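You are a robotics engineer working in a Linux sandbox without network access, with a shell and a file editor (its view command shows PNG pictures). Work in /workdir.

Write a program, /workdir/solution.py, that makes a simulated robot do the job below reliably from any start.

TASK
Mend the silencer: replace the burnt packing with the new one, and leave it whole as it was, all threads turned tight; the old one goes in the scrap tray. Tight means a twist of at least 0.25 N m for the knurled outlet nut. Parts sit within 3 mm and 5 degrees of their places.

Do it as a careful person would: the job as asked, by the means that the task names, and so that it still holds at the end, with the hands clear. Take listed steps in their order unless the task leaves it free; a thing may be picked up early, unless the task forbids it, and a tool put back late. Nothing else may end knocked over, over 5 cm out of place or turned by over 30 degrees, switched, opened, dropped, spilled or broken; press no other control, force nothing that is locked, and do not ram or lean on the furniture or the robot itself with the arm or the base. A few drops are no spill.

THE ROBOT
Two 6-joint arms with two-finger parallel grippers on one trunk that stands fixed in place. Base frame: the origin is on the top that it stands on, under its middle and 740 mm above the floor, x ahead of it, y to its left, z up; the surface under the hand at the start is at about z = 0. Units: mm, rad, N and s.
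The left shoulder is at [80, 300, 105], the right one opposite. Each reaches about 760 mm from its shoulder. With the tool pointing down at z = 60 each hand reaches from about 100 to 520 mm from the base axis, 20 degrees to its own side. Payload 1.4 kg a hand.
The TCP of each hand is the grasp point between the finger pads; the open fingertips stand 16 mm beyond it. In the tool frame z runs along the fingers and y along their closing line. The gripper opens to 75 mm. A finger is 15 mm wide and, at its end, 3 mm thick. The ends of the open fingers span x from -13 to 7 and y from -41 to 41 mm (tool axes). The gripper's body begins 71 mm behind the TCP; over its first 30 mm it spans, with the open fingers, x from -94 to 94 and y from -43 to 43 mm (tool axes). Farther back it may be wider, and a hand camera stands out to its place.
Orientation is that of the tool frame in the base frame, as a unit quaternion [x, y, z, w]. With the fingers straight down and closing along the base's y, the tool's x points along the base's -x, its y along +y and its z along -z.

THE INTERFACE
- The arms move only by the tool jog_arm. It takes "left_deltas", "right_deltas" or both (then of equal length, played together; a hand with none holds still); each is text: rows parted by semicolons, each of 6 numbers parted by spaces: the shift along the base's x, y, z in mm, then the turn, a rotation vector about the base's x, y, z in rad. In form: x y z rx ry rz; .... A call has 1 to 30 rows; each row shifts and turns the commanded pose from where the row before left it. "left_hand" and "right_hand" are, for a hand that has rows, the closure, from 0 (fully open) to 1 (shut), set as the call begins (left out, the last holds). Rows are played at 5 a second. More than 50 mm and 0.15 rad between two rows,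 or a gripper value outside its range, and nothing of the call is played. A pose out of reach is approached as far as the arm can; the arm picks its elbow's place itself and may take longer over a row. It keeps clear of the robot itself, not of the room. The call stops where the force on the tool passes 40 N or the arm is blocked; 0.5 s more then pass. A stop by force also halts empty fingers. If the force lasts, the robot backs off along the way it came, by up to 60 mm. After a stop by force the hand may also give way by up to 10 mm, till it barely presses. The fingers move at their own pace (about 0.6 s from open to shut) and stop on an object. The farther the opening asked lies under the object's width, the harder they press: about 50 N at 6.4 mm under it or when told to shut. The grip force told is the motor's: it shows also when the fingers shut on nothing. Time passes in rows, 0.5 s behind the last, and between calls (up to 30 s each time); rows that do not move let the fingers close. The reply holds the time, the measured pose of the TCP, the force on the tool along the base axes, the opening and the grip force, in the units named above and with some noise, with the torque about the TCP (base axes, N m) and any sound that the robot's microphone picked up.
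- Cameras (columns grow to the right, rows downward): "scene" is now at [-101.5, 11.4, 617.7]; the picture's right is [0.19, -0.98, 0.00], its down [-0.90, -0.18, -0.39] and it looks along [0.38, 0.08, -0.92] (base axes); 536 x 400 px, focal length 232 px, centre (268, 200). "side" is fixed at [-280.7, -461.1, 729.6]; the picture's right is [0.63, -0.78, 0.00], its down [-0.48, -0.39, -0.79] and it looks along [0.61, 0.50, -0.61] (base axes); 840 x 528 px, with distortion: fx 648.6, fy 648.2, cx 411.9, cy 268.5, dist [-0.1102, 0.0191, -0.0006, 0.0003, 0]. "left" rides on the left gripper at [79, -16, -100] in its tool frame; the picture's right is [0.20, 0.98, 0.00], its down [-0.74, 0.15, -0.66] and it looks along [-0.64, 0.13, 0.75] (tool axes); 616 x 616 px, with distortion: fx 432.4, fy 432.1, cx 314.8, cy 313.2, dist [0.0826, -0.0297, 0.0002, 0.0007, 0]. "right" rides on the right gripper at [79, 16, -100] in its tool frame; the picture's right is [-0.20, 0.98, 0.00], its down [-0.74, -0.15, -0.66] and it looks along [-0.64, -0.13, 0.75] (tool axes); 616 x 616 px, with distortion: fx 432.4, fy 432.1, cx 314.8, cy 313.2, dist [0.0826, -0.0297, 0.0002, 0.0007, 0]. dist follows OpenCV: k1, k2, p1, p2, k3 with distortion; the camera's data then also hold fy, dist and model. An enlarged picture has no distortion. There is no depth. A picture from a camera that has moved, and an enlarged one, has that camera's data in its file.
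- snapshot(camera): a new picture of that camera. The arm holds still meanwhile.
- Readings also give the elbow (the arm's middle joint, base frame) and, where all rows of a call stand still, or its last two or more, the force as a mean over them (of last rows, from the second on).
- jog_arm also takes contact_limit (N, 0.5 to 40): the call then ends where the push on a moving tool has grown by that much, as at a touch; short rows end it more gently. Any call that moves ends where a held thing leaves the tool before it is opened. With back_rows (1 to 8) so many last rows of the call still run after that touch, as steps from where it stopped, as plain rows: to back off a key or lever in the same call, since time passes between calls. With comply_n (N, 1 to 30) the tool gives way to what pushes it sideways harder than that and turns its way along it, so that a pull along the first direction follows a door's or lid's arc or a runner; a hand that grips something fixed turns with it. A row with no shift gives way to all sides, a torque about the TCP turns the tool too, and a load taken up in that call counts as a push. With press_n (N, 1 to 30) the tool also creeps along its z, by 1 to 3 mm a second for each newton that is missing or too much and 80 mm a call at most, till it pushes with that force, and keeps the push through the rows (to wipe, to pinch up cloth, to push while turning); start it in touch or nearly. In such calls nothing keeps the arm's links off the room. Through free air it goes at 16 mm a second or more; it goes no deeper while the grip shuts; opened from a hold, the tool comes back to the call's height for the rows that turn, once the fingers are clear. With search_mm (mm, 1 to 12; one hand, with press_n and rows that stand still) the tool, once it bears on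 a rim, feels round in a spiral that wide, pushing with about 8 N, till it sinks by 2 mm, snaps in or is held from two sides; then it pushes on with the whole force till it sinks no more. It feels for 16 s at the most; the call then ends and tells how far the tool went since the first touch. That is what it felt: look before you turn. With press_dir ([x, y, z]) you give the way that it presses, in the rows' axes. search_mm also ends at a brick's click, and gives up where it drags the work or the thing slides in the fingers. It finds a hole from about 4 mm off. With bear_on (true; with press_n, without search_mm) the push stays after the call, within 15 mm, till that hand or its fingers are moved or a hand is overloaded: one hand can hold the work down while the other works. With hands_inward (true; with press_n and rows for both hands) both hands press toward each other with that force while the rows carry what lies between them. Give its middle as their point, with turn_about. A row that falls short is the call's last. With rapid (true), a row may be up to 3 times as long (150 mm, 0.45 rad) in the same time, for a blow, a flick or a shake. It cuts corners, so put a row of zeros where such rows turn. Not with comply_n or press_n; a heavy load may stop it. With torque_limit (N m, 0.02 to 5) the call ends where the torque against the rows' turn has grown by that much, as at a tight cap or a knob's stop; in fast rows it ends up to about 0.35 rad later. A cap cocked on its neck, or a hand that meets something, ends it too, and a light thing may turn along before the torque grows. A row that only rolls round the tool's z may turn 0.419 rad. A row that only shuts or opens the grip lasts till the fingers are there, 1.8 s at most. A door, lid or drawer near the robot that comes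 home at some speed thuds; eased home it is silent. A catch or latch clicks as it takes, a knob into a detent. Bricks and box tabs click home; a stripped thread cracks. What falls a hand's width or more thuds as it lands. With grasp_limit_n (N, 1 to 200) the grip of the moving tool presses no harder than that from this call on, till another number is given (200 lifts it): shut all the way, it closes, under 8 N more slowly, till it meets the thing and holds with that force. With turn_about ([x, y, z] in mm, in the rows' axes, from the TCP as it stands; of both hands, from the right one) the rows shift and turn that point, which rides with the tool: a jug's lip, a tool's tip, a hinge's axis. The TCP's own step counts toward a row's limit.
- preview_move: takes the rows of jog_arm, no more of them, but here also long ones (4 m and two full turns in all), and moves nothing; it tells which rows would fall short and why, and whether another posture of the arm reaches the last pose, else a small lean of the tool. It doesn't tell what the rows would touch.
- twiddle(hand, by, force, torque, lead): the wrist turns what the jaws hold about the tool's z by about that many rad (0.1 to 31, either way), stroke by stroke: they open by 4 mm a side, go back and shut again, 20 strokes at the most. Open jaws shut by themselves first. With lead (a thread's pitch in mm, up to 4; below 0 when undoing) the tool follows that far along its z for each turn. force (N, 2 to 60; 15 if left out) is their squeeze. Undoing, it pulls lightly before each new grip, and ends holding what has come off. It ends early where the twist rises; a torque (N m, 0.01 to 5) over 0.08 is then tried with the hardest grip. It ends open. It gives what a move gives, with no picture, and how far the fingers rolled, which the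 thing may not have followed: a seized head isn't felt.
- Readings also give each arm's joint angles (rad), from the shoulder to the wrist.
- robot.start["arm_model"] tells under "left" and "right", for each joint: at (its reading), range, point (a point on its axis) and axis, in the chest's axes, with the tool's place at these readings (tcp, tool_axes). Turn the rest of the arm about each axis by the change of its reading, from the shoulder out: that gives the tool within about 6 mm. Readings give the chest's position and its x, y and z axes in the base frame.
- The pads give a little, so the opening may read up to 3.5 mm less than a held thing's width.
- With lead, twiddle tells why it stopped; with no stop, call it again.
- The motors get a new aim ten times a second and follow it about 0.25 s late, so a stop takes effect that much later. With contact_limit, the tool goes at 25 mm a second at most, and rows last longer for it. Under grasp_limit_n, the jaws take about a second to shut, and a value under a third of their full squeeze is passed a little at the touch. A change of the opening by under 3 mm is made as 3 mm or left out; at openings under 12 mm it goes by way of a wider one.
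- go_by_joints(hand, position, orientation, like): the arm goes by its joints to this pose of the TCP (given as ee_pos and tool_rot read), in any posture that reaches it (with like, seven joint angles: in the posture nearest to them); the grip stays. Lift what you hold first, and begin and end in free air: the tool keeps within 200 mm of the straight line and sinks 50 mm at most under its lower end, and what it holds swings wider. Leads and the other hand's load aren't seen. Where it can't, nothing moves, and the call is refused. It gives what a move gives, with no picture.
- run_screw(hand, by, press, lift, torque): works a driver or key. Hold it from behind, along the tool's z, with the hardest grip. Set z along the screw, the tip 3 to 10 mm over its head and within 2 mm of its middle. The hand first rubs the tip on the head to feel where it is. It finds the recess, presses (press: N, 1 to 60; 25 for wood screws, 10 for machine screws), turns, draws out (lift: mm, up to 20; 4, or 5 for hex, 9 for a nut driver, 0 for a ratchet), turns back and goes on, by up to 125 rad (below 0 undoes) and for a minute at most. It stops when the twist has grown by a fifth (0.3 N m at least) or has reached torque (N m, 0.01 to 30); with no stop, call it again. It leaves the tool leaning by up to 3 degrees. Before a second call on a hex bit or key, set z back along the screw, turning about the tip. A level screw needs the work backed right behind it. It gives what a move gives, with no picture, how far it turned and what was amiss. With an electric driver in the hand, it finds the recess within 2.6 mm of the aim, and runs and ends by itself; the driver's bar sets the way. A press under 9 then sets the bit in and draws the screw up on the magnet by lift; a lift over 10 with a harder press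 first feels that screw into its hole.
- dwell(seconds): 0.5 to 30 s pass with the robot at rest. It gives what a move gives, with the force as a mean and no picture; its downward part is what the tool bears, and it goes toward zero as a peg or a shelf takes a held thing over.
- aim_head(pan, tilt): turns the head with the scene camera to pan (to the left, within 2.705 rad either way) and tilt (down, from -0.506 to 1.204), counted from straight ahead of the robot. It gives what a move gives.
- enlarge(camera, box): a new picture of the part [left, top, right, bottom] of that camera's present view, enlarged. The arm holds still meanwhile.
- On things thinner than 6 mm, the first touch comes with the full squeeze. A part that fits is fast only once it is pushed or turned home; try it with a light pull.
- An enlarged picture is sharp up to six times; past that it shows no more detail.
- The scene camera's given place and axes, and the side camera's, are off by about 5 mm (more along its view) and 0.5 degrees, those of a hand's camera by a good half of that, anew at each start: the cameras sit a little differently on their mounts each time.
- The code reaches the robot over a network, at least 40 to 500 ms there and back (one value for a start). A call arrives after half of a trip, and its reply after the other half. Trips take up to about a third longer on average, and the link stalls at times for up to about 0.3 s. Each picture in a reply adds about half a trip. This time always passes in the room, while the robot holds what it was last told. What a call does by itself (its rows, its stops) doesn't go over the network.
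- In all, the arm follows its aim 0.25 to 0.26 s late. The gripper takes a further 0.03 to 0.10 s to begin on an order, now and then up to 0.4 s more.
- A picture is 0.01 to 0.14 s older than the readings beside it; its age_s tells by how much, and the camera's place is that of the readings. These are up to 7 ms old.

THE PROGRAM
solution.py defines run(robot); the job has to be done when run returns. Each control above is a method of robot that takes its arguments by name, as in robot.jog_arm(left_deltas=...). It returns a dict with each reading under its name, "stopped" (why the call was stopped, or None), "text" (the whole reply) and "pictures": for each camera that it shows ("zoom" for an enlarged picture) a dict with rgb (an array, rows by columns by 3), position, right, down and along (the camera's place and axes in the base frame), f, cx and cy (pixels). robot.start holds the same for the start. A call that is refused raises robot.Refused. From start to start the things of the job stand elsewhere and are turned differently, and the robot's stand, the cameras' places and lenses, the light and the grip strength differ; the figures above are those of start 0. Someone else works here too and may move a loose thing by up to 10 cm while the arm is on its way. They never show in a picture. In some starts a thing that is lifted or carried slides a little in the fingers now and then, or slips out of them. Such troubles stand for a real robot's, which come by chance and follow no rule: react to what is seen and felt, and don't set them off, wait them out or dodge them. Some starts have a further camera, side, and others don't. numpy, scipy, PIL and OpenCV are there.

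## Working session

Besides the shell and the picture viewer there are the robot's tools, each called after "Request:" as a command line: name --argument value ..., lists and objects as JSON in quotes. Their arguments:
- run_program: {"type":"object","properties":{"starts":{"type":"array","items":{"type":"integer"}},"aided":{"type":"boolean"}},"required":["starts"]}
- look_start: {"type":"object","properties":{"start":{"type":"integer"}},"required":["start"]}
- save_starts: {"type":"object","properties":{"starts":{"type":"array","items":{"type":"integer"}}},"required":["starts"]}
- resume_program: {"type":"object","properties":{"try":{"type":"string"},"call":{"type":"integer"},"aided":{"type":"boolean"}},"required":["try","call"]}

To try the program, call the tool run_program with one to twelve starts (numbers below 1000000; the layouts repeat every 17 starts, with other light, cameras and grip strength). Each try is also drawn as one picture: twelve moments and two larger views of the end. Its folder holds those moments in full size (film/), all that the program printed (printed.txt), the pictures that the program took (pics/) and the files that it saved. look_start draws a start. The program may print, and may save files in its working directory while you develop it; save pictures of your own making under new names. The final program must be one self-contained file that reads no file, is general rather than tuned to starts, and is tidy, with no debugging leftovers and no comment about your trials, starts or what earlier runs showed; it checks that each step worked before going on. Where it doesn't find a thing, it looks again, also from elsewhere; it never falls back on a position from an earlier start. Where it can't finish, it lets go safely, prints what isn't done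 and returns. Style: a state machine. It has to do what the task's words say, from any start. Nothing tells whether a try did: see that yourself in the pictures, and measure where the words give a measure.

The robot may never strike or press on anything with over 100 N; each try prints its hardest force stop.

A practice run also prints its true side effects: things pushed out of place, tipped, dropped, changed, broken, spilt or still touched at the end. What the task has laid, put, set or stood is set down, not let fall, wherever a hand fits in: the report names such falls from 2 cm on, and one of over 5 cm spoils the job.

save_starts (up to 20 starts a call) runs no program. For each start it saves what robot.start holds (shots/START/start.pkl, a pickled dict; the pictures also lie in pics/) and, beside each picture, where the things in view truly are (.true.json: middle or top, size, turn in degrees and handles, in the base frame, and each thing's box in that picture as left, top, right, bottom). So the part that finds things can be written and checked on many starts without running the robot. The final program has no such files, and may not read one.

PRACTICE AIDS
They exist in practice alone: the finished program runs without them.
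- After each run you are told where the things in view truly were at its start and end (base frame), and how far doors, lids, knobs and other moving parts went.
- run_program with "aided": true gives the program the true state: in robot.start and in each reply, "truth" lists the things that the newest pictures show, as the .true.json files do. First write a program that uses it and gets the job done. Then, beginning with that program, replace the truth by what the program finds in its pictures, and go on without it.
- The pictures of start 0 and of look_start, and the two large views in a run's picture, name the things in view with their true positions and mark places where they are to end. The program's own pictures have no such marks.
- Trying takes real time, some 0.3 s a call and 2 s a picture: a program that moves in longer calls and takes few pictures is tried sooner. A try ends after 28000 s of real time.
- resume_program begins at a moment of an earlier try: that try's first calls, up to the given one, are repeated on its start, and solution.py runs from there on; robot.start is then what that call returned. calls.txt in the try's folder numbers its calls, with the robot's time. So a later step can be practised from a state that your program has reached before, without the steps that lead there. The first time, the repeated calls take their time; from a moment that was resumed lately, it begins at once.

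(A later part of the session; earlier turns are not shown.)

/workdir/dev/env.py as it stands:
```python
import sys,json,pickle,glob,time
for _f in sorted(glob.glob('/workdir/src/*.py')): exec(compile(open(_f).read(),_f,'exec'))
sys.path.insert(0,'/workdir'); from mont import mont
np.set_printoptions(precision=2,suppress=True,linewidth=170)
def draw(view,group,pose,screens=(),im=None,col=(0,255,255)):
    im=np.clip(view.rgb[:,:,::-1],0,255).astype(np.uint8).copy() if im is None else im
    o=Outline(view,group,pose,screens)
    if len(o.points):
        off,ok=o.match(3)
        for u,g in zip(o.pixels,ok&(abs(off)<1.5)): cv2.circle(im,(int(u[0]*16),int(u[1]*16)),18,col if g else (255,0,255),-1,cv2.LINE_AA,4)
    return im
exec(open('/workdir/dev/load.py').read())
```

```bash
cd /workdir; cat src/70_hands.py src/80_job.py
```

```text
# ------------------------------------------------------------------ handling

def centred_over(berth, pose, height):
    """The part's pose brought onto the berth's axis, so far above it, with no needless spin."""
    goal = aligned(pose, berth.pose[:3, 2] * np.sign(pose[:3, 2] @ berth.pose[:3, 2]))
    goal[:3, 3] = place(berth.pose) + Z * height
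    return goal


class Hands:
    """Takes parts, puts them down and turns the nut, guided by the hand cameras."""

    PITCH = 1.5
    ASIDE = (1.0, 220, 230, 0.45)

    def __init__(self, scene, planner):
        self.scene, self.planner = scene, planner
        self.stance = None  # the tool pose that a hand last set out for

    # Getting about.

    def travel(self, arm, goal):
        """Go to goal by a clear way; where the arm is stopped, go back the way it came."""
        self.stance = goal
        route = self.planner.route(arm, goal)
        stop = arm.follow(route, 0.6 if arm.part else 1.0)
        if stop:
            here = length(arm.joints(route) - arm.joints(arm.pose)).argmin()
            arm.follow(route[max(here - 1, 0)::-1][:12], 0.5)
            raise Trouble(f"the {arm.side} arm stopped: {stop}")

    @staticmethod
    def post(arm, swing, out, up, tilt):
        """A tool pose in the arm's own plane, swung outwards about its foot."""
        foot = arm.chain.foot
        return shift(foot) @ spin(Z, np.sign(foot[1]) * swing) @ tool_pose([out, 0, up], 0, tilt)

    def resting(self, arm):
        return length(place(arm.pose) - place(self.post(arm, *self.ASIDE))) < 30

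    def rest(self, arm):
        """Swing the arm aside, out of the work and of the head's view."""
        if not self.resting(arm):
            self.travel(arm, self.post(arm, *self.ASIDE))

    def back_off(self, arm, distance):
        """Draw the open hand back along its fingers, as far as the joints and the room allow."""
        poses = arm.pose @ shift(np.outer(np.linspace(0, -distance, 13), Z))
        q = arm.joints(poses)
        _, room = arm.room(np.nan_to_num(q), arm.width, self.scene.obstacles(arm))
        count = np.r_[((arm.margin(q) > 0.02) & (room > min(room[0] - 2, 4)))[1:], False].argmin()
        if count:
            arm.note_sag()
            arm.follow(poses[1:count + 1], 0.4)

    # Looking.

    def views(self):
        """Pictures of the table: from the head, then also from each hand in turn as it looks about."""
        scene = self.scene
        yield scene.head.look()
        for arm in scene.arms:
            for swing in (0.9, -0.7, -1.3):
                self.travel(arm, self.post(arm, swing, 190, 185, 0.15))
                yield scene.head.look()
                yield self.look(arm)
            self.rest(arm)

    def look(self, arm):
        """A picture from the hand, which measures the part in it and calibrates the arm."""
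        scene, view = self.scene, arm.look()
        if arm.part:
            self.measure_grip(arm, view)
        if scene.fixture is not None:
            firm = [scene.can] if scene.seated(scene.can) else []
            group = [(Fixture(), np.eye(4))] + [(part.shape, shift(Z * part.seat)) for part in firm]
            screens = scene.things(firm)[1:] + scene.MAST + arm.hand_solids()
            arm.learn_joints(view, group, scene.fixture, screens)
        return view

    def measure_grip(self, arm, view):
        """Find the part between the fingers, looking further if it seems to have slid."""
        part, tool = arm.part, arm.pose
        screens, fits = [(Gripper(arm.width), tool), *self.scene.things()], []
        for mm, degrees, swings in ((1.5, 2, [0]), (6, 8, [0]), (10, 10, [-0.6, -0.3, 0.3, 0.6])):
            guesses = tool @ spin(Y, np.array(swings)) @ arm.grip
            fits.append(fit_pose(view, part.group, guesses, spread([mm, 1, mm], [1, degrees, 1], tool), screens))
            if fits[-1].score > 0.65:
                break
        best = fits[np.argmax([fit.score - 0.14 * k for k, fit in enumerate(fits)])]
        if best.score < 0.42 or not arm.spans(part):
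            raise Trouble(f"the {part.name} is not seen in the hand")
        arm.grip = inverse(tool) @ best.pose

    def sight(self, arm, part):
        """Measure a resting part with the hand camera."""
        view = self.look(arm)
        screens = self.scene.things([part]) + arm.hand_solids()
        loose = spread([1, 1, 2], 0.7) if part.where == FIXTURE else spread([6, 6, 1], [1, 1, 6])
        fit = fit_pose(view, part.group, [part.pose], arm.belief.doubt(arm.camera, part.pose) + loose, screens)
        if fit.score < 0.45:
            part.where = LOST
            raise Trouble(f"the {part.name} is not where it was")
        part.pose = fit.pose

    # Taking.

    def reach_for(self, arm, part, tool):
        """Bring the open fingers round the part, looking at it on the way in."""
        grip = inverse(tool) @ part.pose
        arm.open(part.opening)
        self.travel(arm, tool @ shift(-Z * (part.approach + 8)))
        for back in (part.approach, 0.4 * part.approach, 0):
            self.sight(arm, part)
            arm.reach(part.pose @ inverse(grip) @ shift(-Z * back), 0.3, 3 if back else 1.5)

    @staticmethod
    def close_on(arm, part):
        arm.shut(part.squeeze)
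        if not arm.spans(part):
            raise Trouble(f"the fingers did not close on the {part.name}")

    def lift(self, arm, part):
        """Draw the gripped part straight up and see that it has come along."""
        height, start = self.planner.berth_of(part).lift, arm.pose
        arm.part, arm.grip, part.where = part, inverse(start) @ part.pose, HAND
        for rise in sorted({min(14, height), height}):
            arm.reach(shift(Z * rise) @ start, 0.2, 2.5)
            self.look(arm)

    # Putting down.

    @staticmethod
    def tool_over(arm, berth, height):
        return centred_over(berth, arm.load, height) @ inverse(arm.grip)

    @staticmethod
    def height_over(arm, berth):
        return arm.load[2, 3] - berth.pose[2, 3]

    def steer(self, arm, berth, height):
        """Bring the part to this height over its berth, true on the berth's axis."""
        arm.reach(self.tool_over(arm, berth, height), 0.15, 2)
        self.look(arm)

    def sink(self, arm, berth, height):
        """Lower the part softly, whether it gets there or comes to bear on something."""
        tool = self.tool_over(arm, berth, height)
        arm.move(line(arm.pose, tool), 0.06)
        self.look(arm)
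        return tool

    def pass_gate(self, arm, berth, gate):
        """Lower the part past an edge; if it lands on it, feel round, or lift and aim again."""
        for _ in range(3):
            for above in (9, 6, 3):
                self.steer(arm, berth, gate + above)
            tool = self.sink(arm, berth, gate - 9)
            for radius in (2.5, 4.5):
                if self.height_over(arm, berth) > gate - 4:
                    arm.move([*shift(radius * np.tile(circle(12), (2, 1))) @ tool, tool], 0.06)
                    self.look(arm)
            if self.height_over(arm, berth) <= gate - 4:
                return
        raise Trouble(f"the {arm.part.name} does not go down into its place")

    def clear_core(self, arm):
        """If the held part is still round the core, draw it off upwards."""
        seat = self.planner.seat(arm.part)
        if length((place(arm.load) - place(seat.pose))[:2]) < 15 and self.height_over(arm, seat) < seat.lift - 5:
            arm.reach(shift(Z * (seat.lift - self.height_over(arm, seat))) @ arm.pose, 0.2, 2.5)

    def put(self, arm, berths):
        """Carry the held part to one of the berths, set it down there and let go."""
        scene, part = self.scene, arm.part
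        berth, tool, gap = self.planner.placement(arm, berths)
        self.clear_core(arm)
        self.travel(arm, shift(Z * berth.lift) @ tool)
        self.look(arm)
        if berth.where == TRAY and scene.has_moved(scene.tray):
            scene.find(scene.tray, scene.head.wide, 140)
            raise Trouble("the scrap tray is not where it was")
        for gate in part.gates if berth.where == FIXTURE else ():
            self.pass_gate(arm, berth, gate - part.seat)
        if not (berth.where == FIXTURE and part is scene.nut):
            self.set_down(arm, berth, gap)
        self.let_go(arm, berth.where)

    def set_down(self, arm, berth, gap):
        """Lower the part until it is seen to be down or, away from the fixture, sinks no further."""
        if self.height_over(arm, berth) > 12:
            self.steer(arm, berth, 7 + gap / 2)
        height = np.inf
        for push in (4, 10, 18):
            self.sink(arm, berth, gap / 2 - push)
            before, height = height, self.height_over(arm, berth) - gap
            bears = berth.where != FIXTURE and before - 1 < height < 14
            if bears or height < {FIXTURE: 3.5, TABLE: 6, TRAY: 9}[berth.where]:
                return
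        raise Trouble(f"the {arm.part.name} does not come down to its place")

    def let_go(self, arm, where):
        """Open, draw back, and see where the part has come to rest."""
        part = arm.part
        part.pose, part.where = arm.load, where
        arm.open(part.opening)
        self.back_off(arm, part.approach)
        self.sight(arm, part)

    @staticmethod
    def shed(arm):
        """Give the part up: if it is still held, lower it until it bears on something; then open."""
        if arm.spans(arm.part):
            arm.follow(line(arm.pose, shift(-Z * arm.load[2, 3]) @ arm.pose), 0.3, contact_limit=12)
        arm.part.pose, arm.part.where = arm.load, LOST
        arm.open()

    # Turning the nut.

    def stroke(self, arm, sweep, sense, pace, **options):
        """Swing the open hand back, grip the nut and turn it along the sweep, following the thread.

        Undoing, each stroke begins at the seat's level, so that the nut comes off deep between the fingers.
        """
        nut = self.scene.nut
        height = nut.pose[2, 3] - nut.seat
        level = shift(Z * (height if sense < 0 else max(height - self.scene.THREAD, 0))) @ sweep
        here = length(difference(level, arm.pose)[:, 3:]).argmin()
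        arm.move(level[here::-1])
        arm.sag[:3] += 0.6 * difference(level[0], arm.pose)[:3]
        self.close_on(arm, nut)
        start = arm.pose
        climb = sense * self.PITCH * np.arange(len(sweep)) / len(AROUND) + min(2 * sense, 0)
        stop = arm.follow(shift(np.outer(climb, Z)) @ level, pace, **options)
        if stop and "torque" not in stop:
            raise Trouble(f"the {arm.side} arm stopped: {stop}")
        nut.pose = centred_over(self.planner.seat(nut), nut.pose, nut.pose[2, 3] - nut.seat)
        return bool(stop), length(difference(arm.pose, start)[3:])

    @staticmethod
    def comes_away(arm):
        """Pull lightly on what the fingers hold; if it stays, relax again."""
        aim, height = arm.aim, arm.pose[2, 3]
        arm.jog(shift(np.outer([2, 6, 8], Z)) @ aim)
        if arm.pose[2, 3] > height + 4.5:
            return True
        arm.jog([aim])
        return False

    def release_nut(self, arm):
        """Open the fingers; returns how far the nut still is over its seat."""
        nut = self.scene.nut
        arm.open(nut.opening)
        self.sight(arm, nut)
        return nut.pose[2, 3] - nut.seat


# ----------------------------------------------------------------------- job

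class Job:
    """The state machine: each state is a method that returns the next state, or None at the end."""

    MOST_STATES, MOST_SETBACKS, MOST_ALIKE = 200, 20, 6
    TWIST = 0.5  # N m, with a margin over the 0.25 that is asked

    def __init__(self, robot):
        self.faults = (Trouble, robot.Refused, ValueError)  # the last: a fit or a pose that has no solution
        self.scene = Scene(robot, [Arm(robot, "left"), Arm(robot, "right")])
        self.planner = Planner(self.scene)
        self.hands = Hands(self.scene, self.planner)
        self.part = self.goal = None  # the part being moved, and where it is to go
        self.deliveries = 0  # tries at putting it down
        self.setbacks = []
        self.tight = False

    def run(self):
        state = self.survey
        for _ in range(self.MOST_STATES):
            try:
                state = state()
            except self.faults as trouble:
                self.note_setback(trouble)
                state = self.recover
            if state is None or self.hopeless():
                break
        self.stand_down()
        undone = self.undone()
        print("Not done: " + "; ".join(undone) + "." if undone else "The silencer is mended.")

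    # States.

    def survey(self):
        """Hands aside, then look until everything is accounted for."""
        scene = self.scene
        for arm in scene.arms:
            self.hands.rest(arm)
        for view in self.hands.views():
            scene.update(view)
            if not scene.missing():
                break
        for arm in scene.arms:
            self.hands.rest(arm)
        if scene.missing():
            raise Trouble("not found: " + ", ".join(part.name for part in scene.missing()))
        if scene.clutter is None:
            scene.clutter = Clutter(scene.head.look(), scene.screens())
        return self.choose if all(arm.sightings for arm in scene.arms) else self.calibrate

    def calibrate(self):
        """Let each hand see the fixture from a safe distance before it comes near anything."""
        for arm in self.scene.arms:
            for vantage in self.planner.vantages(arm):
                if arm.sightings >= 2:
                    break
                self.hands.travel(arm, vantage)
                self.hands.look(arm)
            self.hands.rest(arm)
        if not all(arm.sightings for arm in self.scene.arms):
            raise Trouble("a hand's camera does not see the fixture")
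        return self.choose

    def choose(self):
        """Strip the core of whatever is wrong on it, then build it up in order."""
        scene = self.scene
        stack, wanted = scene.stack, scene.parts[1:]
        if stack != wanted[:len(stack)] or not all(map(scene.seated, stack)):
            self.part, self.goal = stack[-1], TRAY if stack[-1] is scene.old else TABLE
            return self.unscrew_nut if self.part is scene.nut and self.part.pose[2, 2] > 0 else self.pick_up
        if scene.old.where != TRAY:
            self.part, self.goal = scene.old, TRAY
            return self.pick_up
        if len(stack) < len(wanted):
            self.part, self.goal = wanted[len(stack)], FIXTURE
            return self.pick_up
        return None if self.tight else self.tighten_nut

    def unscrew_nut(self):
        hands, nut = self.hands, self.scene.nut
        self.tight = False
        arm, sweep = self.reach_for_nut()
        for _ in range(25):
            hands.stroke(arm, sweep, 1, 1.0)
            gripped = arm.pose
            if hands.comes_away(arm):
                nut.pose = arm.pose @ inverse(gripped) @ nut.pose
                self.part, self.goal, self.deliveries = nut, TABLE, 0
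                hands.lift(arm, nut)
                return self.deliver
            hands.release_nut(arm)
        raise Trouble("the nut does not come off")

    def pick_up(self):
        """Take the part in a grip that suits its goal, or else a stop on the table on the way there."""
        part = self.part
        choice = self.clear_grasp()
        if choice is None:
            self.goal = TABLE
            choice = self.clear_grasp()
        if choice is None:
            raise self.planner.impasse(f"no hand has room to take the {part.name}")
        arm, tool, grip = choice
        part.pose, self.deliveries = tool @ grip, 0
        if part.flat and part.where == TABLE:
            tool = shift(-1.5 * Z) @ tool  # fingertips right down, for all the hold there is
        self.hands.reach_for(arm, part, tool)
        self.hands.close_on(arm, part)
        self.hands.lift(arm, part)
        return self.deliver

    def deliver(self):
        """Put the held part where it is to go; if that keeps failing, on the table for a new grip."""
        arm = self.loaded_arm()
        self.deliveries += 1
        if self.deliveries > 2:
            self.goal = TABLE
        self.hands.put(arm, self.berths(arm))
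        return self.survey

    def tighten_nut(self):
        """Run the nut down until the twist stops it twice in a row; take it off again if it binds or won't bite."""
        hands, nut = self.hands, self.scene.nut
        arm, sweep = self.reach_for_nut()
        heights, stopped = [nut.pose[2, 3] - nut.seat], False
        while not self.tight:
            was_stopped, pace = stopped, 0.3 if stopped else 0.5 if heights[-1] < 2 else 0.8
            stopped, turned = hands.stroke(arm, sweep[::-1], -1, pace, torque_limit=self.TWIST)
            heights.append(hands.release_nut(arm))
            firm = was_stopped and stopped and turned < 0.5
            self.tight = firm and heights[-1] < 2.2
            if not self.tight and (firm or len(heights) > 8 and heights[-1] > heights[-9] - 1):
                break
        hands.back_off(arm, nut.approach)
        if self.tight:
            return self.survey
        if heights[-1] < 2.2:
            self.note_setback("the nut spins freely on its seat, so it has to be turned over")
            nut.pose = nut.pose @ spin(X, np.pi)
            return self.survey
        self.note_setback("the nut does not run down its thread")
        return self.unscrew_nut

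    def recover(self):
        """Find out what the hands still hold, get them clear, and go on from there."""
        hands = self.hands
        if hands.stance is not None:
            self.planner.shunned.append((hands.stance, 150, 12))
            hands.stance = None
        arm = self.loaded_arm()
        if arm:
            arm.jog([arm.aim])
            if arm.spans(arm.part) and self.deliveries < 5:
                return self.deliver
            hands.shed(arm)
        for arm in self.scene.arms:
            if not hands.resting(arm):
                arm.open()
                hands.back_off(arm, 70)
        return self.survey

    # Helpers of the states.

    def note_setback(self, reason):
        print(f"Setback: {reason}.")
        self.setbacks.append(str(reason))

    def hopeless(self):
        alike = max(map(self.setbacks.count, self.setbacks), default=0)
        return len(self.setbacks) > self.MOST_SETBACKS or alike > self.MOST_ALIKE

    def loaded_arm(self):
        return next((arm for arm in self.scene.arms if arm.part), None)

    def berths(self, arm):
        if self.goal == FIXTURE:
            return [self.planner.seat(self.part)]
        return self.planner.in_tray(self.part) if self.goal == TRAY else self.planner.parking(arm, self.part)

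    def clear_grasp(self):
        """The best grasp that the robot does not refuse for being too near itself."""
        for _ in range(60):
            choice = self.planner.grasp(self.part, self.planner.berth_of(self.part), self.berths)
            if choice is None:
                break
            arm, tool, _ = choice
            way = tool @ shift(np.outer([-self.part.approach - 8, -self.part.approach / 2, 5], Z))
            if arm.keeps_clear_of_itself([*way, shift(30 * Z) @ tool]):
                return choice
            self.planner.shunned.append((tool, 5, 4))
        return None

    def reach_for_nut(self):
        nut = self.scene.nut
        arm, sweep = self.planner.stroke(nut)
        nut.pose = centred_over(self.planner.seat(nut), self.scene.seat(nut), nut.pose[2, 3] - nut.seat)
        self.hands.reach_for(arm, nut, shift(Z * (nut.pose[2, 3] - nut.seat)) @ sweep[len(sweep) // 2])
        return arm, sweep

    def stand_down(self):
        """Set down whatever is still held, and take the hands away."""
        for arm in self.scene.arms:
            try:
                if arm.part:
                    self.hands.shed(arm)
                if not self.hands.resting(arm):
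                    arm.open()
                    self.hands.back_off(arm, 70)
                    self.hands.rest(arm)
            except self.faults as trouble:
                print(f"The {arm.side} hand could not get clear: {trouble}.")

    def undone(self):
        scene = self.scene
        undone = [f"the {part.name} is not in its place" for part in scene.parts[1:] if not scene.seated(part)]
        if scene.old.where != TRAY:
            undone.append("the burnt packing is not in the scrap tray")
        if not self.tight:
            undone.append("the nut has not been tightened")
        return undone


def run(robot):
    Job(robot).run()
```

```bash
cd /workdir; cat src/50_scene.py; cat /tmp/t.py; cat dev/cases.txt; cat dev/drop.py; cat build.sh
```

```text
# --------------------------------------------------------------------- scene

FIXTURE, TABLE, TRAY, HAND, LOST = "fixture", "table", "tray", "hand", "lost"
CELL = 4.0
GRID = np.stack(np.meshgrid(np.arange(-120, 761, CELL), np.arange(-700, 701, CELL), 0, indexing="ij"), -1)[:, :, 0]

# Tests for a paint, on red, green and blue as shares of the table's brightness.
HUES = {"red": lambda r, g, b: (r > 2 * g) & (r > 1.8 * b) & (g < 1.3 * b + 0.03) & (r > 0.3),
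        "orange": lambda r, g, b: (r > 1.35 * g) & (g > 1.35 * b) & (r > 0.3),
        "teal": lambda r, g, b: (g > 1.5 * r) & (b > 1.3 * r) & (g > 0.2),
        "white": lambda r, g, b: (g > 1.1) & (r > 1.1),
        "brown": lambda r, g, b: (r < 0.65) & (r > 1.15 * b),
        "dark": lambda r, g, b: (r + g + b < 2.0) & (r < 1.15 * b) & (g < 1.3 * r)}


@dataclass(eq=False)
class Part:
    name: str
    shape: object
    hue: str
    seat: float = 0.0  # height of its middle when it sits on the fixture
    gates: tuple = ()  # heights of its middle at which it has to pass an edge on its way down to there
    squeeze: float = 0.0
    where: str = LOST
    pose: np.ndarray = None

    @property
    def group(self):
        return [(self.shape, np.eye(4))]

    @property
    def flat(self):
        return self.shape.top < 15

    @property
    def opening(self):
        return min(2 * self.shape.radius + 18, Arm.WIDEST)

    @property
    def approach(self):
        """How far the open hand draws back along its fingers to be clear of it."""
        return 30.0 if self.flat else self.shape.span + 20


def lies_over(point, slab, pose):
    return (np.abs(apply(inverse(pose), point[None])[0, :2]) < slab.HALF).all()


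def blurred(image, mm):
    return cv2.GaussianBlur(image.astype(np.float32), (0, 0), mm / CELL)


def from_above(view, height):
    """The view on the grid at this height: colours as shares of the table's, and where it is bare."""
    pixels = view.project(GRID + Z * height)
    shown = view.shows(pixels, 0) & ((GRID - view.eye) @ view.pose[:3, 2] > 40)
    colours = view.colours(pixels) * shown[..., None]
    near = shown & (np.abs(GRID[..., 0] - 230) < 200) & (np.abs(GRID[..., 1]) < 400)
    colours /= np.median(colours[near]) + 1 if near.any() else 255
    shade = np.log(colours + 0.1)
    slope = length(np.concatenate(np.gradient(shade, axis=(0, 1)), -1))
    plain = (slope < 0.06) & (np.abs(shade.mean(-1)) < 0.55) & (np.ptp(shade, axis=-1) < 0.15)
    plain = cv2.morphologyEx(plain.astype(np.uint8), cv2.MORPH_OPEN, np.ones((3, 3)))
    _, labels = cv2.connectedComponents(plain, connectivity=4)
    sizes = np.bincount(labels[GRID[..., 0] < 400], minlength=labels.max() + 1)
    bare = (sizes[labels] > 600) & (plain > 0)
    light = (blurred(colours * bare[..., None], 40) + 0.01) / (blurred(bare, 40)[..., None] + 0.01)
    return colours / light, bare


def covered(view, height, solids, margin):
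    """Where these solids stand on the grid, or hide it from the view."""
    points = GRID[::2, ::2] + Z * height
    shares = np.r_[np.linspace(0, 0.25, 12), np.linspace(0.3, 0.85, 12)][:, None, None, None]
    hidden = clearance(points + (view.eye - points) * shares, solids, margin + 1).min(0) < margin
    return cv2.resize(hidden.astype(np.uint8), GRID.shape[1::-1], interpolation=cv2.INTER_NEAREST) > 0


def likely_places(view, hue, height, radius, solids):
    """Places where a thing of this hue and size may be, the likeliest first."""
    unknown = ~covered(view, height, solids, 3)
    colours, bare = from_above(view, height)
    painted = HUES[hue](*np.moveaxis(colours, -1, 0)) & unknown
    density = blurred(painted * np.where(bare, 0.2, 1), 0.8 * radius)
    peaks = (density == cv2.dilate(density, np.ones((7, 7)))) & (density > 0.04)
    rings = [np.abs(length(GRID - peak) - 1.5 * radius - 25) < 10 for peak in GRID[peaks]]
    scores = np.sqrt(density[peaks]) * [((bare & ~painted) | ~unknown)[ring].mean() ** 2 for ring in rings]
    return GRID[peaks][np.argsort(-scores)[:5]] + Z * height


def painted_share(view, shape, pose, hue, screens):
    """How much of what the view shows of a turned part has the given hue."""
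    surface, within = (apply(pose, shape.points() * [share, share, 0.3]) for share in (1, 0.8))
    pixels = view.project(within)
    seen = view.shows(pixels) & (clearance(view.sight_lines(surface), screens, 1).min(0) > 0)
    if not seen.any():
        return 0.0
    around = view.colours(view.project(circle(36) * (shape.span + 12) + place(pose) * (X + Y)))
    return HUES[hue](*(view.colours(pixels[seen])[:, :3] / np.median(around)).T).mean()


class Clutter:
    """Whatever else stands about: a tapering block over each patch that is not bare table."""

    span = np.inf

    def __init__(self, view, solids):
        _, self.bare = from_above(view, 0)
        busy = (~self.bare & ~covered(view, 0, solids, 16)).astype(np.uint8)
        busy = cv2.morphologyEx(busy, cv2.MORPH_OPEN, np.ones((5, 5)))
        outside, inside = (cv2.distanceTransform(mask, cv2.DIST_L2, 5) for mask in (1 - busy, busy))
        self.field = np.minimum(outside - inside, 1000) * CELL

    def distance(self, points):
        cells = np.clip(np.rint((points - GRID[0, 0])[:, :2] / CELL).astype(int), 0, np.array(self.field.shape) - 1)
        beside = self.field[cells[:, 0], cells[:, 1]] + 0.2 * np.maximum(points[:, 2] - 40, 0)
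        return np.maximum(beside, points[:, 2] - 290)


class Table:
    span = np.inf

    @staticmethod
    def distance(points):
        return points[:, 2]


class Head:
    """The camera on the mast."""

    def __init__(self, robot):
        self.robot, self.wide = robot, None
        robot.aim_head(pan=0.0, tilt=1.0)
        self.belief = Belief(np.zeros(6), [4, 4, 7, *[0.45 * DEG] * 3])

    def camera(self, errors):
        return self.wide.told @ nudged(np.eye(4), errors)

    def look(self):
        self.wide = View(self.robot.snapshot(camera="scene")["pictures"]["scene"])
        self.wide.pose = self.camera(self.belief.mean)
        return self.wide

    def zoom(self, point, radius):
        half = radius * self.wide.scale(point)
        middle = np.clip(self.wide.project(point), half, self.wide.size - half)
        box = [int(v) for v in (*(middle - half), *(middle + half))]
        view = View(self.robot.enlarge(camera="scene", box=box)["pictures"]["zoom"])
        view.pose = self.camera(self.belief.mean)
        return view


class Scene:
    """Where everything is, as last seen."""

    MAST = [(Rod(-20 * Z, 40 * Z, 55), np.eye(4)), (Rod(80 * Z, [-190, 0, 480], 45), np.eye(4))]
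    THREAD = 6.0  # how far the nut runs down its thread
    DOUBT = spread([4, 4, 2], 2)  # how far two cameras may differ on where a thing is

    def __init__(self, robot, arms):
        self.head, self.arms = Head(robot), arms
        self.tray = Part("scrap tray", Tray(), "dark")
        self.old = Part("burnt packing", packing("dark", "pale"), "brown", 59, (166,), 15)
        self.new = Part("new packing", packing("white", "white"), "white", 59, (166,), 15)
        self.can = Part("can", CAPPED_CAN, "teal", 59, (176, 139, 94, 69), 30)
        self.cap = Part("end cap", CAP, "dark", 106, (141, 114), 25)
        self.nut = Part("nut", NUT, "orange", 124.4, (139.3,), 60)
        self.fixture = self.clutter = None

    @property
    def parts(self):
        """From the bottom up; the cap counts as part of the can as long as it sits in it."""
        return [self.old, self.new, self.can, *([self.cap] if self.can.shape is CAN else []), self.nut]

    @property
    def stack(self):
        return [part for part in self.parts if part.where == FIXTURE]

    def seat(self, part):
        return self.fixture @ shift(Z * part.seat)

    def seated(self, part):
        leeway = 3.5 + self.THREAD * (part is self.nut)
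        return part.where == FIXTURE and part.pose[2, 2] > 0 and part.pose[2, 3] < part.seat + leeway

    def things(self, but=()):
        """The known things that lie or stand somewhere."""
        fixed = [] if self.fixture is None else [(Fixture(), self.fixture)]
        loose = [part for part in (self.tray, *self.parts) if part.where not in (HAND, LOST) and part not in but]
        return fixed + [(part.shape, part.pose) for part in loose]

    def screens(self, but=()):
        """Everything known that may stand in a picture's way."""
        return self.things(but) + self.MAST + [solid for arm in self.arms for solid in arm.solids()]

    def obstacles(self, arm, but=()):
        """What this arm must keep clear of, the table first."""
        other = [solid for other in self.arms if other is not arm for solid in other.solids()]
        clutter = [(self.clutter, np.eye(4))] if self.clutter else []
        return [(Table, np.eye(4)), *self.things(but), *self.MAST, *arm.foot_solids(), *other, *clutter]

    def update(self, view):
        """Check the loose things against a view, and look for those that are not where they were."""
        if self.fixture is None and not (view is self.head.wide and self.find_fixture(view)):
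            return
        for part in (self.tray, self.old, self.new, self.can, self.nut):
            self.keep_track(part, view)
        if self.can.where != LOST and self.nut.where != FIXTURE:
            self.check_cap(view)
        if self.cap in self.parts:
            self.keep_track(self.cap, view)

    def missing(self):
        return [part for part in (self.tray, *self.parts) if part.where == LOST]

    def keep_track(self, part, view):
        if part.where == LOST:
            if not self.find_on_core(part, view):
                self.find(part, view, np.inf)
        elif part.where != FIXTURE and not self.confirm(part, view):
            self.find(part, view, 140)
        if part is not self.tray and part.where in (TABLE, TRAY) and self.tray.where != LOST:
            part.where = TRAY if lies_over(place(part.pose), Tray, self.tray.pose) else TABLE

    def ground(self, part, point):
        """The height of what a part would rest on here: the fixture's plate, the tray's floor or the table."""
        for shape, pose in self.things([part, *self.parts]):
            if lies_over(point, shape, pose):
                return shape.FLOOR
        return 0.0

    def closer(self, view, point, radius):
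        return self.head.zoom(point, radius) if view is self.head.wide else view

    def find_fixture(self, view):
        """The silencer as it is at first; from here on it is what all else is measured from."""
        parts = [self.can, self.nut]
        group = [(Fixture(), np.eye(4))] + [(part.shape, shift(Z * part.seat)) for part in parts]
        for point in likely_places(view, "red", 5, 55, self.screens()):
            close = self.head.zoom(point + 50 * Z, 125)
            guesses = shift(point * (X + Y)) @ spin(Z, np.arange(8) * np.pi / 8)
            fit = fit_pose(close, group, guesses, spread([15, 15, 7], [0.6, 0.6, 12]))
            if fit.score > 0.6:
                sight = place(fit.pose) - close.eye
                self.fixture = aligned(shift(-0.7 * sight * fit.pose[2, 3] / sight[2]) @ fit.pose, Z)
                self.fixture[2, 3] = 0
                self.head.belief.learn(close, self.head.camera, group, self.fixture)
                view.pose = self.head.camera(self.head.belief.mean)
                for part in (*parts, self.old):
                    part.pose, part.where = self.seat(part), FIXTURE
                return True
        return False

    def recognise(self, part, view, guesses, covariance):
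        """The pose of the part if the view shows both its outline and its colour there, else None."""
        screens = self.screens([part])
        fit = fit_pose(view, part.group, guesses, covariance, screens)
        shown = fit.merit > 0.47 and painted_share(view, part.shape, fit.pose, part.hue, screens) > 0.15
        return fit.pose if shown else None

    def confirm(self, part, view):
        close = self.closer(view, place(part.pose), part.shape.span + 25)
        return self.recognise(part, close, [part.pose], self.DOUBT) is not None

    def has_moved(self, part):
        """Whether the head sees the part's place, and the part is not there."""
        close = self.closer(self.head.look(), place(part.pose), part.shape.span + 25)
        fit = fit_pose(close, part.group, [part.pose], self.DOUBT, self.screens([part]))
        return fit.count > 24 and (fit.score < 0.7 or length(place(fit.pose) - place(part.pose)) > 9)

    def find(self, part, view, within):
        """Search the table for the part, up to so far from where it was; one that got away may lean."""
        shape, rests = part.shape, part.shape.rests()
        middles = place(rests @ shift(Z * (shape.top + shape.bottom) / 2))[:, 2]
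        points = likely_places(view, part.hue, middles.min(), shape.radius, self.screens([part]))
        if part.pose is not None:
            points = points[length(points - place(part.pose)) < within]
        if self.clutter:
            points = points[self.clutter.distance(points) > -10]
        got_away = part.where == LOST and part.pose is not None
        for mm, degrees in ((1, 1), (4, 8)) if got_away else ((1, 1),):
            for point in points:
                close, sight = self.closer(view, point, shape.span + 30), point - view.eye
                ground = self.ground(part, point)
                spots = point + np.outer(ground + middles - point[2], sight / sight[2])
                guesses = shift(spots * (X + Y) + Z * ground) @ rests
                pose = self.recognise(part, close, guesses, spread([12, 12, mm], [degrees, degrees, 14]))
                if pose is not None and clearance(apply(pose, shape.points()), self.things([part])).min() > -6:
                    part.pose, part.where = pose, TABLE
                    return

    def find_on_core(self, part, view):
        """See whether a part that got away has slid down the core."""
        if part.pose is None or not part.gates or length((place(part.pose) - place(self.fixture))[:2]) > 60:
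            return False
        heights = np.array([part.seat + self.THREAD * (part is self.nut), *part.gates])
        close = self.closer(view, place(self.fixture) + 110 * Z, 110)
        pose = self.recognise(part, close, self.fixture @ shift(np.outer(heights, Z)), spread([1.5, 1.5, 3], 1.5))
        if pose is not None:
            part.pose, part.where = pose, FIXTURE
        return pose is not None

    def check_cap(self, view):
        """See whether the cap sits in the can, and in which end."""
        can, cap = self.can, self.cap
        close = self.closer(view, place(can.pose), 90)
        seen = self.recognise(can, close, [can.pose], self.DOUBT)
        if seen is None:
            return
        screens = self.screens([can, cap]) + [(CAN, seen)]
        flips = [flip for flip in (np.eye(4), spin(X, np.pi)) if (seen @ flip)[2, 2] > -0.5]
        fits = [fit_pose(close, cap.group, [seen @ flip @ shift(Z * (cap.seat - can.seat))], spread(1, 1), screens)
                for flip in flips]
        best = int(np.argmax([fit.merit for fit in fits]))
        if fits[best].score > 0.5:
            can.shape, can.pose = CAPPED_CAN, can.pose @ flips[best]
        elif can.shape is CAPPED_CAN and fits[0].count > 25:
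            can.shape, cap.pose, cap.where = CAN, fits[0].pose, LOST
exec(open('/workdir/dev/fitlib.py').read())
for run,name,dz in (('044_start77','nut',[276,-102,14.8]),('044_start80','nut',[296,-109,14.8]),('044_start78','can',None)):
    n=sorted(glob.glob('/workdir/runs/%s/job_*.pkl'%run))[-2][-7:-4]; J=job(run,n); s=J.scene; P=J.planner; P.shunned.clear(); part=J.part=getattr(s,name)
    print(run,'ground',s.ground(part,place(part.pose)))
    if dz: part.pose=shift(dz)
    for J.goal in (FIXTURE,TABLE):
        t=time.time(); c=P.grasp(part,P.berth_of(part),J.berths)
        print('  ',J.goal,c and (c[0].side,c[1][:3,2],(c[1]@c[2])[:3,2]),'%.1fs'%(time.time()-t))
        if c:
            arm,tool,grip=c; arm.width=part.opening
            try: P.route(arm,tool@shift(-Z*(part.approach+8))); print('   route in ok')
            except Trouble as e: print('   ',e)
            old=arm.reading,part.where; lift=P.berth_of(part).lift
            arm.reading=arm.chain.pose(arm.joint_readings(arm.joints(shift(Z*lift)@tool))); arm.part,arm.grip,part.where=part,grip,HAND; arm.width=2*part.shape.radius
            try:
                b,tl,gap=P.placement(arm,J.berths(arm)); print('   berth',place(b.pose),b.pose[:3,2],gap); P.route(arm,shift(Z*b.lift)@tl); print('   route out ok')
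            except Trouble as e: print('   ',e)
            arm.reading,part.where=old; arm.part=None
            break
[('flip',),('nut','travel',1,0.25),('nut','travel',2,0.8),('flip',),('nut','travel',1,0.5),('nut','travel',2,0.45),('can','travel',1,0.6),('nut','travel',1,0.15),('none',),('none',)]

# dev only: let go of a part mid-carry to exercise the recovery
_CASES = eval(open('/workdir/dev/cases.txt').read())
for _k in range(99):
    try: os.mkdir('/tmp/cases/%d' % _k); break
    except FileExistsError: pass
_CASE = _CASES[_k % len(_CASES)]; _print0('case', _CASE); _CNT = {}
_follow0 = Arm.follow
def _follow(self, poses, pace=1.0, **o):
    who = _who(2)
    if self.part is not None:
        key = (self.part.name[:3], 'travel' if who.startswith('travel<put') else 'lift' if who.startswith('reach<lift') else '')
        if key[1] == 'travel' or key[1] == 'lift' and length(place(poses[-1]) - place(self.pose)) > 18:
            _CNT[key] = _CNT.get(key, 0) + 1
            if (*key, _CNT[key]) == _CASE[:3]:
                k = max(1, int(len(poses) * _CASE[3])); _follow0(self, poses[:k], pace, **o)
                _t('== DROP at', place(self.load)); _print0('drop', place(self.load).round())
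                self.jog([self.aim], 1 - min(self.width + 9, 75) / 75); self.jog([self.aim] * 3); self.jog([self.aim], 1.0); self.aim = self.reading
                return 'the held thing left the tool'
    return _follow0(self, poses, pace, **o)
Arm.follow = _follow
_choose1 = Job.choose
def _choose(self):
    s = self.scene; nut = s.nut
    if _ST['n'] > 1000: return None
    nxt = _choose1(self)
    if _CASE[0] != 'flip': return nxt
    if nut.where == TABLE and not getattr(self, 'flipped', 0):
        self.flipped = 1; nut.pose = nut.pose @ spin(X, np.pi)
    if not getattr(self, 'flipped', 0): return nxt
    if nut.where == TABLE: self.part, self.goal = nut, FIXTURE; return self.pick_up
    if not s.seated(nut): self.part, self.goal = nut, TABLE; return self.unscrew_nut if nut.pose[2, 2] > 0 else self.pick_up
    return None if self.tight else self.tighten_nut
Job.choose = _choose
#!/bin/bash
# ./build.sh [dev files] -> solution.py
cd /workdir; cat src/*.py "$@" > solution.py; python3 -c "compile(open('solution.py').read(),'s','exec')" && wc -l solution.py
```

```bash
cd /workdir; cat dev/fitlib.py | head -40; ls runs | tail -30; nproc; cat dev/why.py
```

```text
exec(open('/workdir/dev/env.py').read())
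import os
from PIL import Image
class FR:
    def aim_head(s,**k): pass
def job(run,n): return _load('/workdir/runs/%s/job_%s.pkl'%(run,'%03d'%n if isinstance(n,int) else n),FR())
_C={}
def fits(run):
    F=_load('/workdir/runs/%s/fits.pkl'%run,FR())
    idx=[(json.load(open(p)),p[:-5]+'.png') for p in sorted(glob.glob('/workdir/runs/%s/pics/*.json'%run)) if 'true' not in p]
    _C[run]=idx
    return F
def view_of(run,rec):
    cam=rec[1]
    def d(j): 
        try: return np.abs(np.array(j['position'])-cam['position']).sum()+100*np.abs(np.array(j['along'])-cam['along']).sum()+abs(j['f']-cam['f'])+abs(j['cx']-cam['cx'])+abs(j['cy']-cam['cy'])
        except KeyError: return 1e9
    c=sorted((d(j)+1e-4*abs(int(os.path.basename(p).split('_')[0])-rec[0]*1.08),p) for j,p in _C[run])
    v=View(dict(cam,rgb=np.array(Image.open(c[0][1]).convert('RGB')))); v.pose=rec[4]; v.path=c[0][1]
    return v
def truth_of(rec,key):
    t=rec[10]
    if not t: return None
    t=t['things'] if isinstance(t,dict) else t
    return next((o for o in t if key in o['name'] and 'centre' in o),None)
Lathe.bore=0.0
035_start118
035_start119
035_start120
035_start121
035_start122
035_start123
042_start113
042_start203
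042_start206
042_start212
042_start246
042_start249
042_start250
042_start266
042_start267
042_start268
042_start270
042_start287
043_start266
043_start268
044_start266
044_start268
044_start76
044_start77
044_start78
044_start79
044_start80
044_start81
044_start82
044_start83
2
exec(open('/workdir/dev/fitlib.py').read())
for a in sys.argv[1:]:
    run,name=a.split(':'); n=sorted(glob.glob('/workdir/runs/%s/job_*.pkl'%run))[-2][-7:-4]; J=job(run,n); s=J.scene; P=J.planner; P.shunned.clear(); part=getattr(s,name)
    b=P.berth_of(part); print(run,n,part.where,place(b.pose),'axis',b.pose[:3,2],'clutter',s.clutter.distance(place(b.pose)[None]))
    grips,costs=grips_for(part)
    for arm in s.arms:
        tools=b.pose@AROUND@inverse(grips)[:,None]; backed=tools@shift(-Z*part.approach)
        q=arm.joints(np.array([tools,backed,shift(Z*b.lift)@tools])); able=(arm.margin(q).min(0)>0.07)&(np.abs(q[...,4]).max(0)<1.25)
        m=P.stances(arm,part,b,grips)[1]; print(' ',arm.side,'able',able.sum(),'ok',np.isfinite(m).sum())
        if not able.any(): continue
        f,bd=np.min(arm.room(q[:2,able],part.opening,s.obstacles(arm,[part])),1); k=np.argsort(-np.minimum(f,bd-8))[:2]
        for i in k:
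            qq=q[:2,able][:,i]; t=tools[able][i]
            print('    z',t[:3,2],'fingers %.1f body %.1f'%(f[i],bd[i]),[(type(o[0]).__name__,np.min(arm.room(qq,part.opening,[o]),1).round(1).tolist()) for o in s.obstacles(arm,[part]) if (np.min(arm.room(qq,part.opening,[o]),1)<[3,8]).any()])
```

```bash
cd /workdir; cat src/40_arm.py; sed -n 1,60p src/10_geometry.py
```

```text
# ---------------------------------------------------------------------- arms

class Arm:
    """One arm with its hand and camera, moved by true poses rather than by its readings."""

    WIDEST = 75.0
    OFFSETS, FLEX, ORIGIN, MOUNT = slice(0, 6), slice(6, 12), slice(12, 15), slice(15, 21)

    def __init__(self, robot, side):
        self.robot, self.side = robot, side
        self.chain = Chain(robot.start["arm_model"][side], np.array(robot.start["chest position"]))
        flex = np.array([0, 0.1, 0.1, 0.3, 0.3, 0.3]) * DEG
        self.belief = Belief(np.r_[np.zeros(6), flex, np.zeros(9)],
                             np.r_[np.array([1.5, 1.5, 1.5, 3.5, 3, 3]) * DEG, flex + 1e-6, 6, 6, 3,
                                   [2.5] * 3, [0.3 * DEG] * 3])
        self.read(robot.start)
        self.aim, self.sag = self.reading, np.zeros(6)
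        self.part, self.grip = None, None  # what it holds, and that part's pose in the tool frame
        self.first_joints = self.last_seen = self.chain.joints(self.reading)
        self.origin = self.origin_error(self.belief.mean)
        self.sightings = 0  # of the fixture, by its camera
        view = View(robot.start["pictures"][side])
        self.nominal_mount = inverse(self.reading) @ view.told
        self.learn_mount(view)

    def read(self, reply):
        self.reading = shift(reply[self.side + "_ee_pos"])
        self.reading[:3, :3] = Rotation.from_quat(reply[self.side + "_tool_rot"]).as_matrix()
        self.width = reply[self.side + "_width"]

    # Calibration: joint offsets, bending under weight, origin of the readings, seat of the camera.

    def bent(self, q, errors):
        q = q + errors[..., self.OFFSETS]
        return self.chain.pose(q + self.chain.gravity(q) * errors[..., self.FLEX])

    def origin_error(self, errors):
        """The readings are zeroed on the hand's first place, however far off the joints are."""
        zeroed = place(self.chain.pose(self.first_joints)) - place(self.bent(self.first_joints, errors))
        return shift(zeroed + errors[..., self.ORIGIN])

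    def true_pose(self, errors):
        return self.origin_error(errors) @ self.bent(self.chain.joints(self.reading), errors)

    def mount(self, errors):
        return nudged(self.nominal_mount, errors[..., self.MOUNT])

    def camera(self, errors):
        return self.true_pose(errors) @ self.mount(errors)

    @property
    def pose(self):
        return self.true_pose(self.belief.mean)

    @property
    def load(self):
        return self.pose @ self.grip

    def joints(self, pose):
        return self.chain.joints(inverse(self.origin) @ pose)

    def frames(self, q):
        return [self.origin @ frame for frame in self.chain.frames(q)]

    def joint_readings(self, q):
        straight = q
        for _ in range(2):
            straight = q - self.chain.gravity(straight) * self.belief.mean[self.FLEX]
        return straight - self.belief.mean[self.OFFSETS]

    def margin(self, q):
        known = np.isfinite(q).all(-1)
        return np.where(known, self.chain.margin(self.joint_readings(np.nan_to_num(q))), -1.0)

    def learn_mount(self, view):
        self.belief.learn(view, self.mount, [(Gripper(self.width), np.eye(4))], np.eye(4))

    def learn_joints(self, view, group, pose, screens):
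        self.sightings += self.belief.learn(view, self.camera, group, pose, screens)
        self.origin = self.origin_error(self.belief.mean)

    def look(self):
        """A picture from the hand; the way gone since the last one adds doubt about the joints."""
        view = View(self.robot.snapshot(camera=self.side)["pictures"][self.side])
        self.reading = view.told @ inverse(self.nominal_mount)
        q = self.chain.joints(self.reading)
        drift = (0.02 * DEG) ** 2 + (0.1 * DEG) ** 2 * np.abs(q - self.last_seen)
        self.belief.covariance[self.OFFSETS, self.OFFSETS] += np.diag(drift)
        self.last_seen = q
        view.pose = self.camera(self.belief.mean)
        return view

    # Motion.

    def rows(self, aims):
        """The aims as rows, rounded as the robot rounds them, and the aim that they end at."""
        rows, last = [], self.aim
        for aim in aims:
            step = difference(aim, last)
            step = np.r_[step[:3].round(1), step[3:].round(4)]
            last = nudged(last, step)
            rows.append(" ".join(f"{value:.4f}" for value in step))
        return {self.side + "_deltas": ";".join(rows)}, last

    def jog(self, aims, closure=None, **options):
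        """Play a row to each aim; returns why the call ended early, or None."""
        rows, last = self.rows(aims)
        hand = {} if closure is None else {self.side + "_hand": closure}
        reply = self.robot.jog_arm(**rows, **hand, **options)
        self.read(reply)
        stop = reply["stopped"] or next((key for key in reply if "out of reach" in key), None)
        if not stop:
            self.aim = last
            return None
        self.aim, self.sag = self.reading, np.zeros(6)
        short = difference(last, self.reading)
        sagging = "blocked" in stop and length(short[:3]) < 25 and length(short[3:]) < 0.1
        return None if sagging else stop

    def aims(self, q):
        """What to command so that the joints truly come to q, allowing for the last known sag."""
        return nudged(self.chain.pose(self.joint_readings(q)), self.sag)

    def keeps_clear_of_itself(self, poses):
        """Ask the robot whether it would let the arm swing to the first pose and go through the others."""
        q = self.joints(np.array([self.pose, *poses]))
        rows, _ = self.rows(self.aims(np.vstack([np.linspace(q[0], q[1], 20)[1:], q[2:]])))
        return "fall short" not in self.robot.preview_move(**rows)["text"]

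    def follow(self, poses, pace=1.0, **options):
        """Go along true poses; returns why it stopped, or None."""
        q = self.joints(np.array(poses))
        if not np.isfinite(q).all():
            raise Trouble(f"the {self.side} arm cannot reach that far")
        aims, stop = self.aims(q), None
        while len(aims) and not stop:
            aims = paced(np.vstack([[self.aim], aims]), 45 * pace, 0.14 * pace)
            count = len(aims) if len(aims) <= 30 else min(len(aims) // 2, 30)
            stop, aims = self.jog(aims[:count], **options), aims[count:]
        return stop

    def move(self, poses, pace=1.0):
        stop = self.follow(poses, pace)
        if stop:
            raise Trouble(f"the {self.side} arm stopped: {stop}")

    def reach(self, pose, pace, tolerance=1.5):
        """Straight to the pose, making up for how far the soft joints rest from their aim."""
        for _ in range(3):
            self.note_sag()
            self.move(line(self.pose, pose), pace)
            miss = difference(pose, self.pose)
            if length(miss[:3] * [1, 1, 0.6]) < tolerance and length(miss[3:]) < 0.6 * tolerance * DEG:
                return

    def note_sag(self):
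        """Far above its aim the hand does not sag: it bears on something."""
        self.sag = difference(self.aim, self.reading)
        self.sag[2] = max(self.sag[2], -8)

    def shut(self, force):
        self.jog([self.aim] * 2, 1.0, grasp_limit_n=force)

    def open(self, opening=WIDEST):
        self.part = None
        self.jog([self.aim], 1 - opening / self.WIDEST)

    def spans(self, part):
        """Whether the fingers are as far apart as this part is wide."""
        return abs(self.width + 1.5 - 2 * part.shape.radius) < 4.5

    # The room that the arm takes up.

    def hand_solids(self):
        held = [(self.part.shape, self.load)] if self.part else []
        return [(Gripper(self.width), self.pose), *held]

    def foot_solids(self):
        foot = shift(self.chain.foot + self.belief.mean[self.ORIGIN] * (X + Y))
        return [(Rod(0 * Z, 110 * Z, 58), foot), (Box(38, 102, 12), foot)]

    def solids(self):
        """The whole arm as it stands, generously."""
        frames = self.frames(self.joints(self.pose))
        corners = [place(frame) for frame in frames[:5]] + [place(frames[6] @ shift([-40, 0, -80]))]
        radii = (70, 55, 55, 70, 75)
        rods = [Rod(a, b, radius) for a, b, radius in zip(corners, corners[1:], radii)]
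        rods.append(Rod(place(self.pose), place(self.camera(self.belief.mean)), 50))
        return [(rod, np.eye(4)) for rod in rods] + self.foot_solids() + self.hand_solids()

    def room(self, q, opening, solids):
        """Clearance of the fingers, and of the rest of the arm, from the solids."""
        frames, gripper = self.frames(q), Gripper(opening)
        tool, lens = frames[6], place(self.nominal_mount)
        balls = np.array([[*lens + [8, 0, -8], 20], [40, lens[1], -110, 8], [-44, 0, -125, 35], [-44, 0, -166, 70]])
        forearm = np.stack([place(frames[3]), (place(frames[2]) + place(frames[3])) / 2], -2)
        body = np.minimum.reduce([clearance(apply(tool, gripper.body_points()), solids, 30).min(-1),
                                  (clearance(apply(tool, balls[:, :3]), solids, 100) - balls[:, 3]).min(-1),
                                  clearance(forearm, solids).min(-1) - 50])
        return clearance(apply(tool, gripper.finger_points()), solids, 30).min(-1), body


"""Mend the silencer: swap the burnt packing for the new one and close it up again.

Lengths are mm, angles rad, poses 4 x 4 matrices in the base frame.  Every
thing is found by fitting the edges of its known shape to pictures.  The same
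fits, made on the bolted-down fixture, calibrate the arms as the job goes on.
"""
from dataclasses import dataclass, field

import cv2
import numpy as np
from scipy.spatial.transform import Rotation

X, Y, Z = np.eye(3)
DEG = np.pi / 180


class Trouble(Exception):
    """A step did not work; the job looks again and goes on from what it sees."""


# ------------------------------------------------------------------ geometry

def length(v):
    return np.linalg.norm(v, axis=-1)


def unit(v):
    return v / (length(v)[..., None] + 1e-12)


def shift(offset):
    offset = np.asarray(offset, float)
    pose = np.broadcast_to(np.eye(4), offset.shape[:-1] + (4, 4)).copy()
    pose[..., :3, 3] = offset
    return pose


def turn(vector):
    vector = np.asarray(vector, float)
    pose = shift(np.zeros_like(vector))
    matrices = Rotation.from_rotvec(vector.reshape(-1, 3)).as_matrix()
    pose[..., :3, :3] = matrices.reshape(vector.shape + (3,))
    return pose


def spin(axis, angle):
    return turn(np.multiply.outer(angle, axis))


def apply(pose, points):
    return points @ np.swapaxes(pose[..., :3, :3], -1, -2) + pose[..., None, :3, 3]


def inverse(pose):
    return np.linalg.inv(pose)


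def place(pose):
    return pose[..., :3, 3]
```

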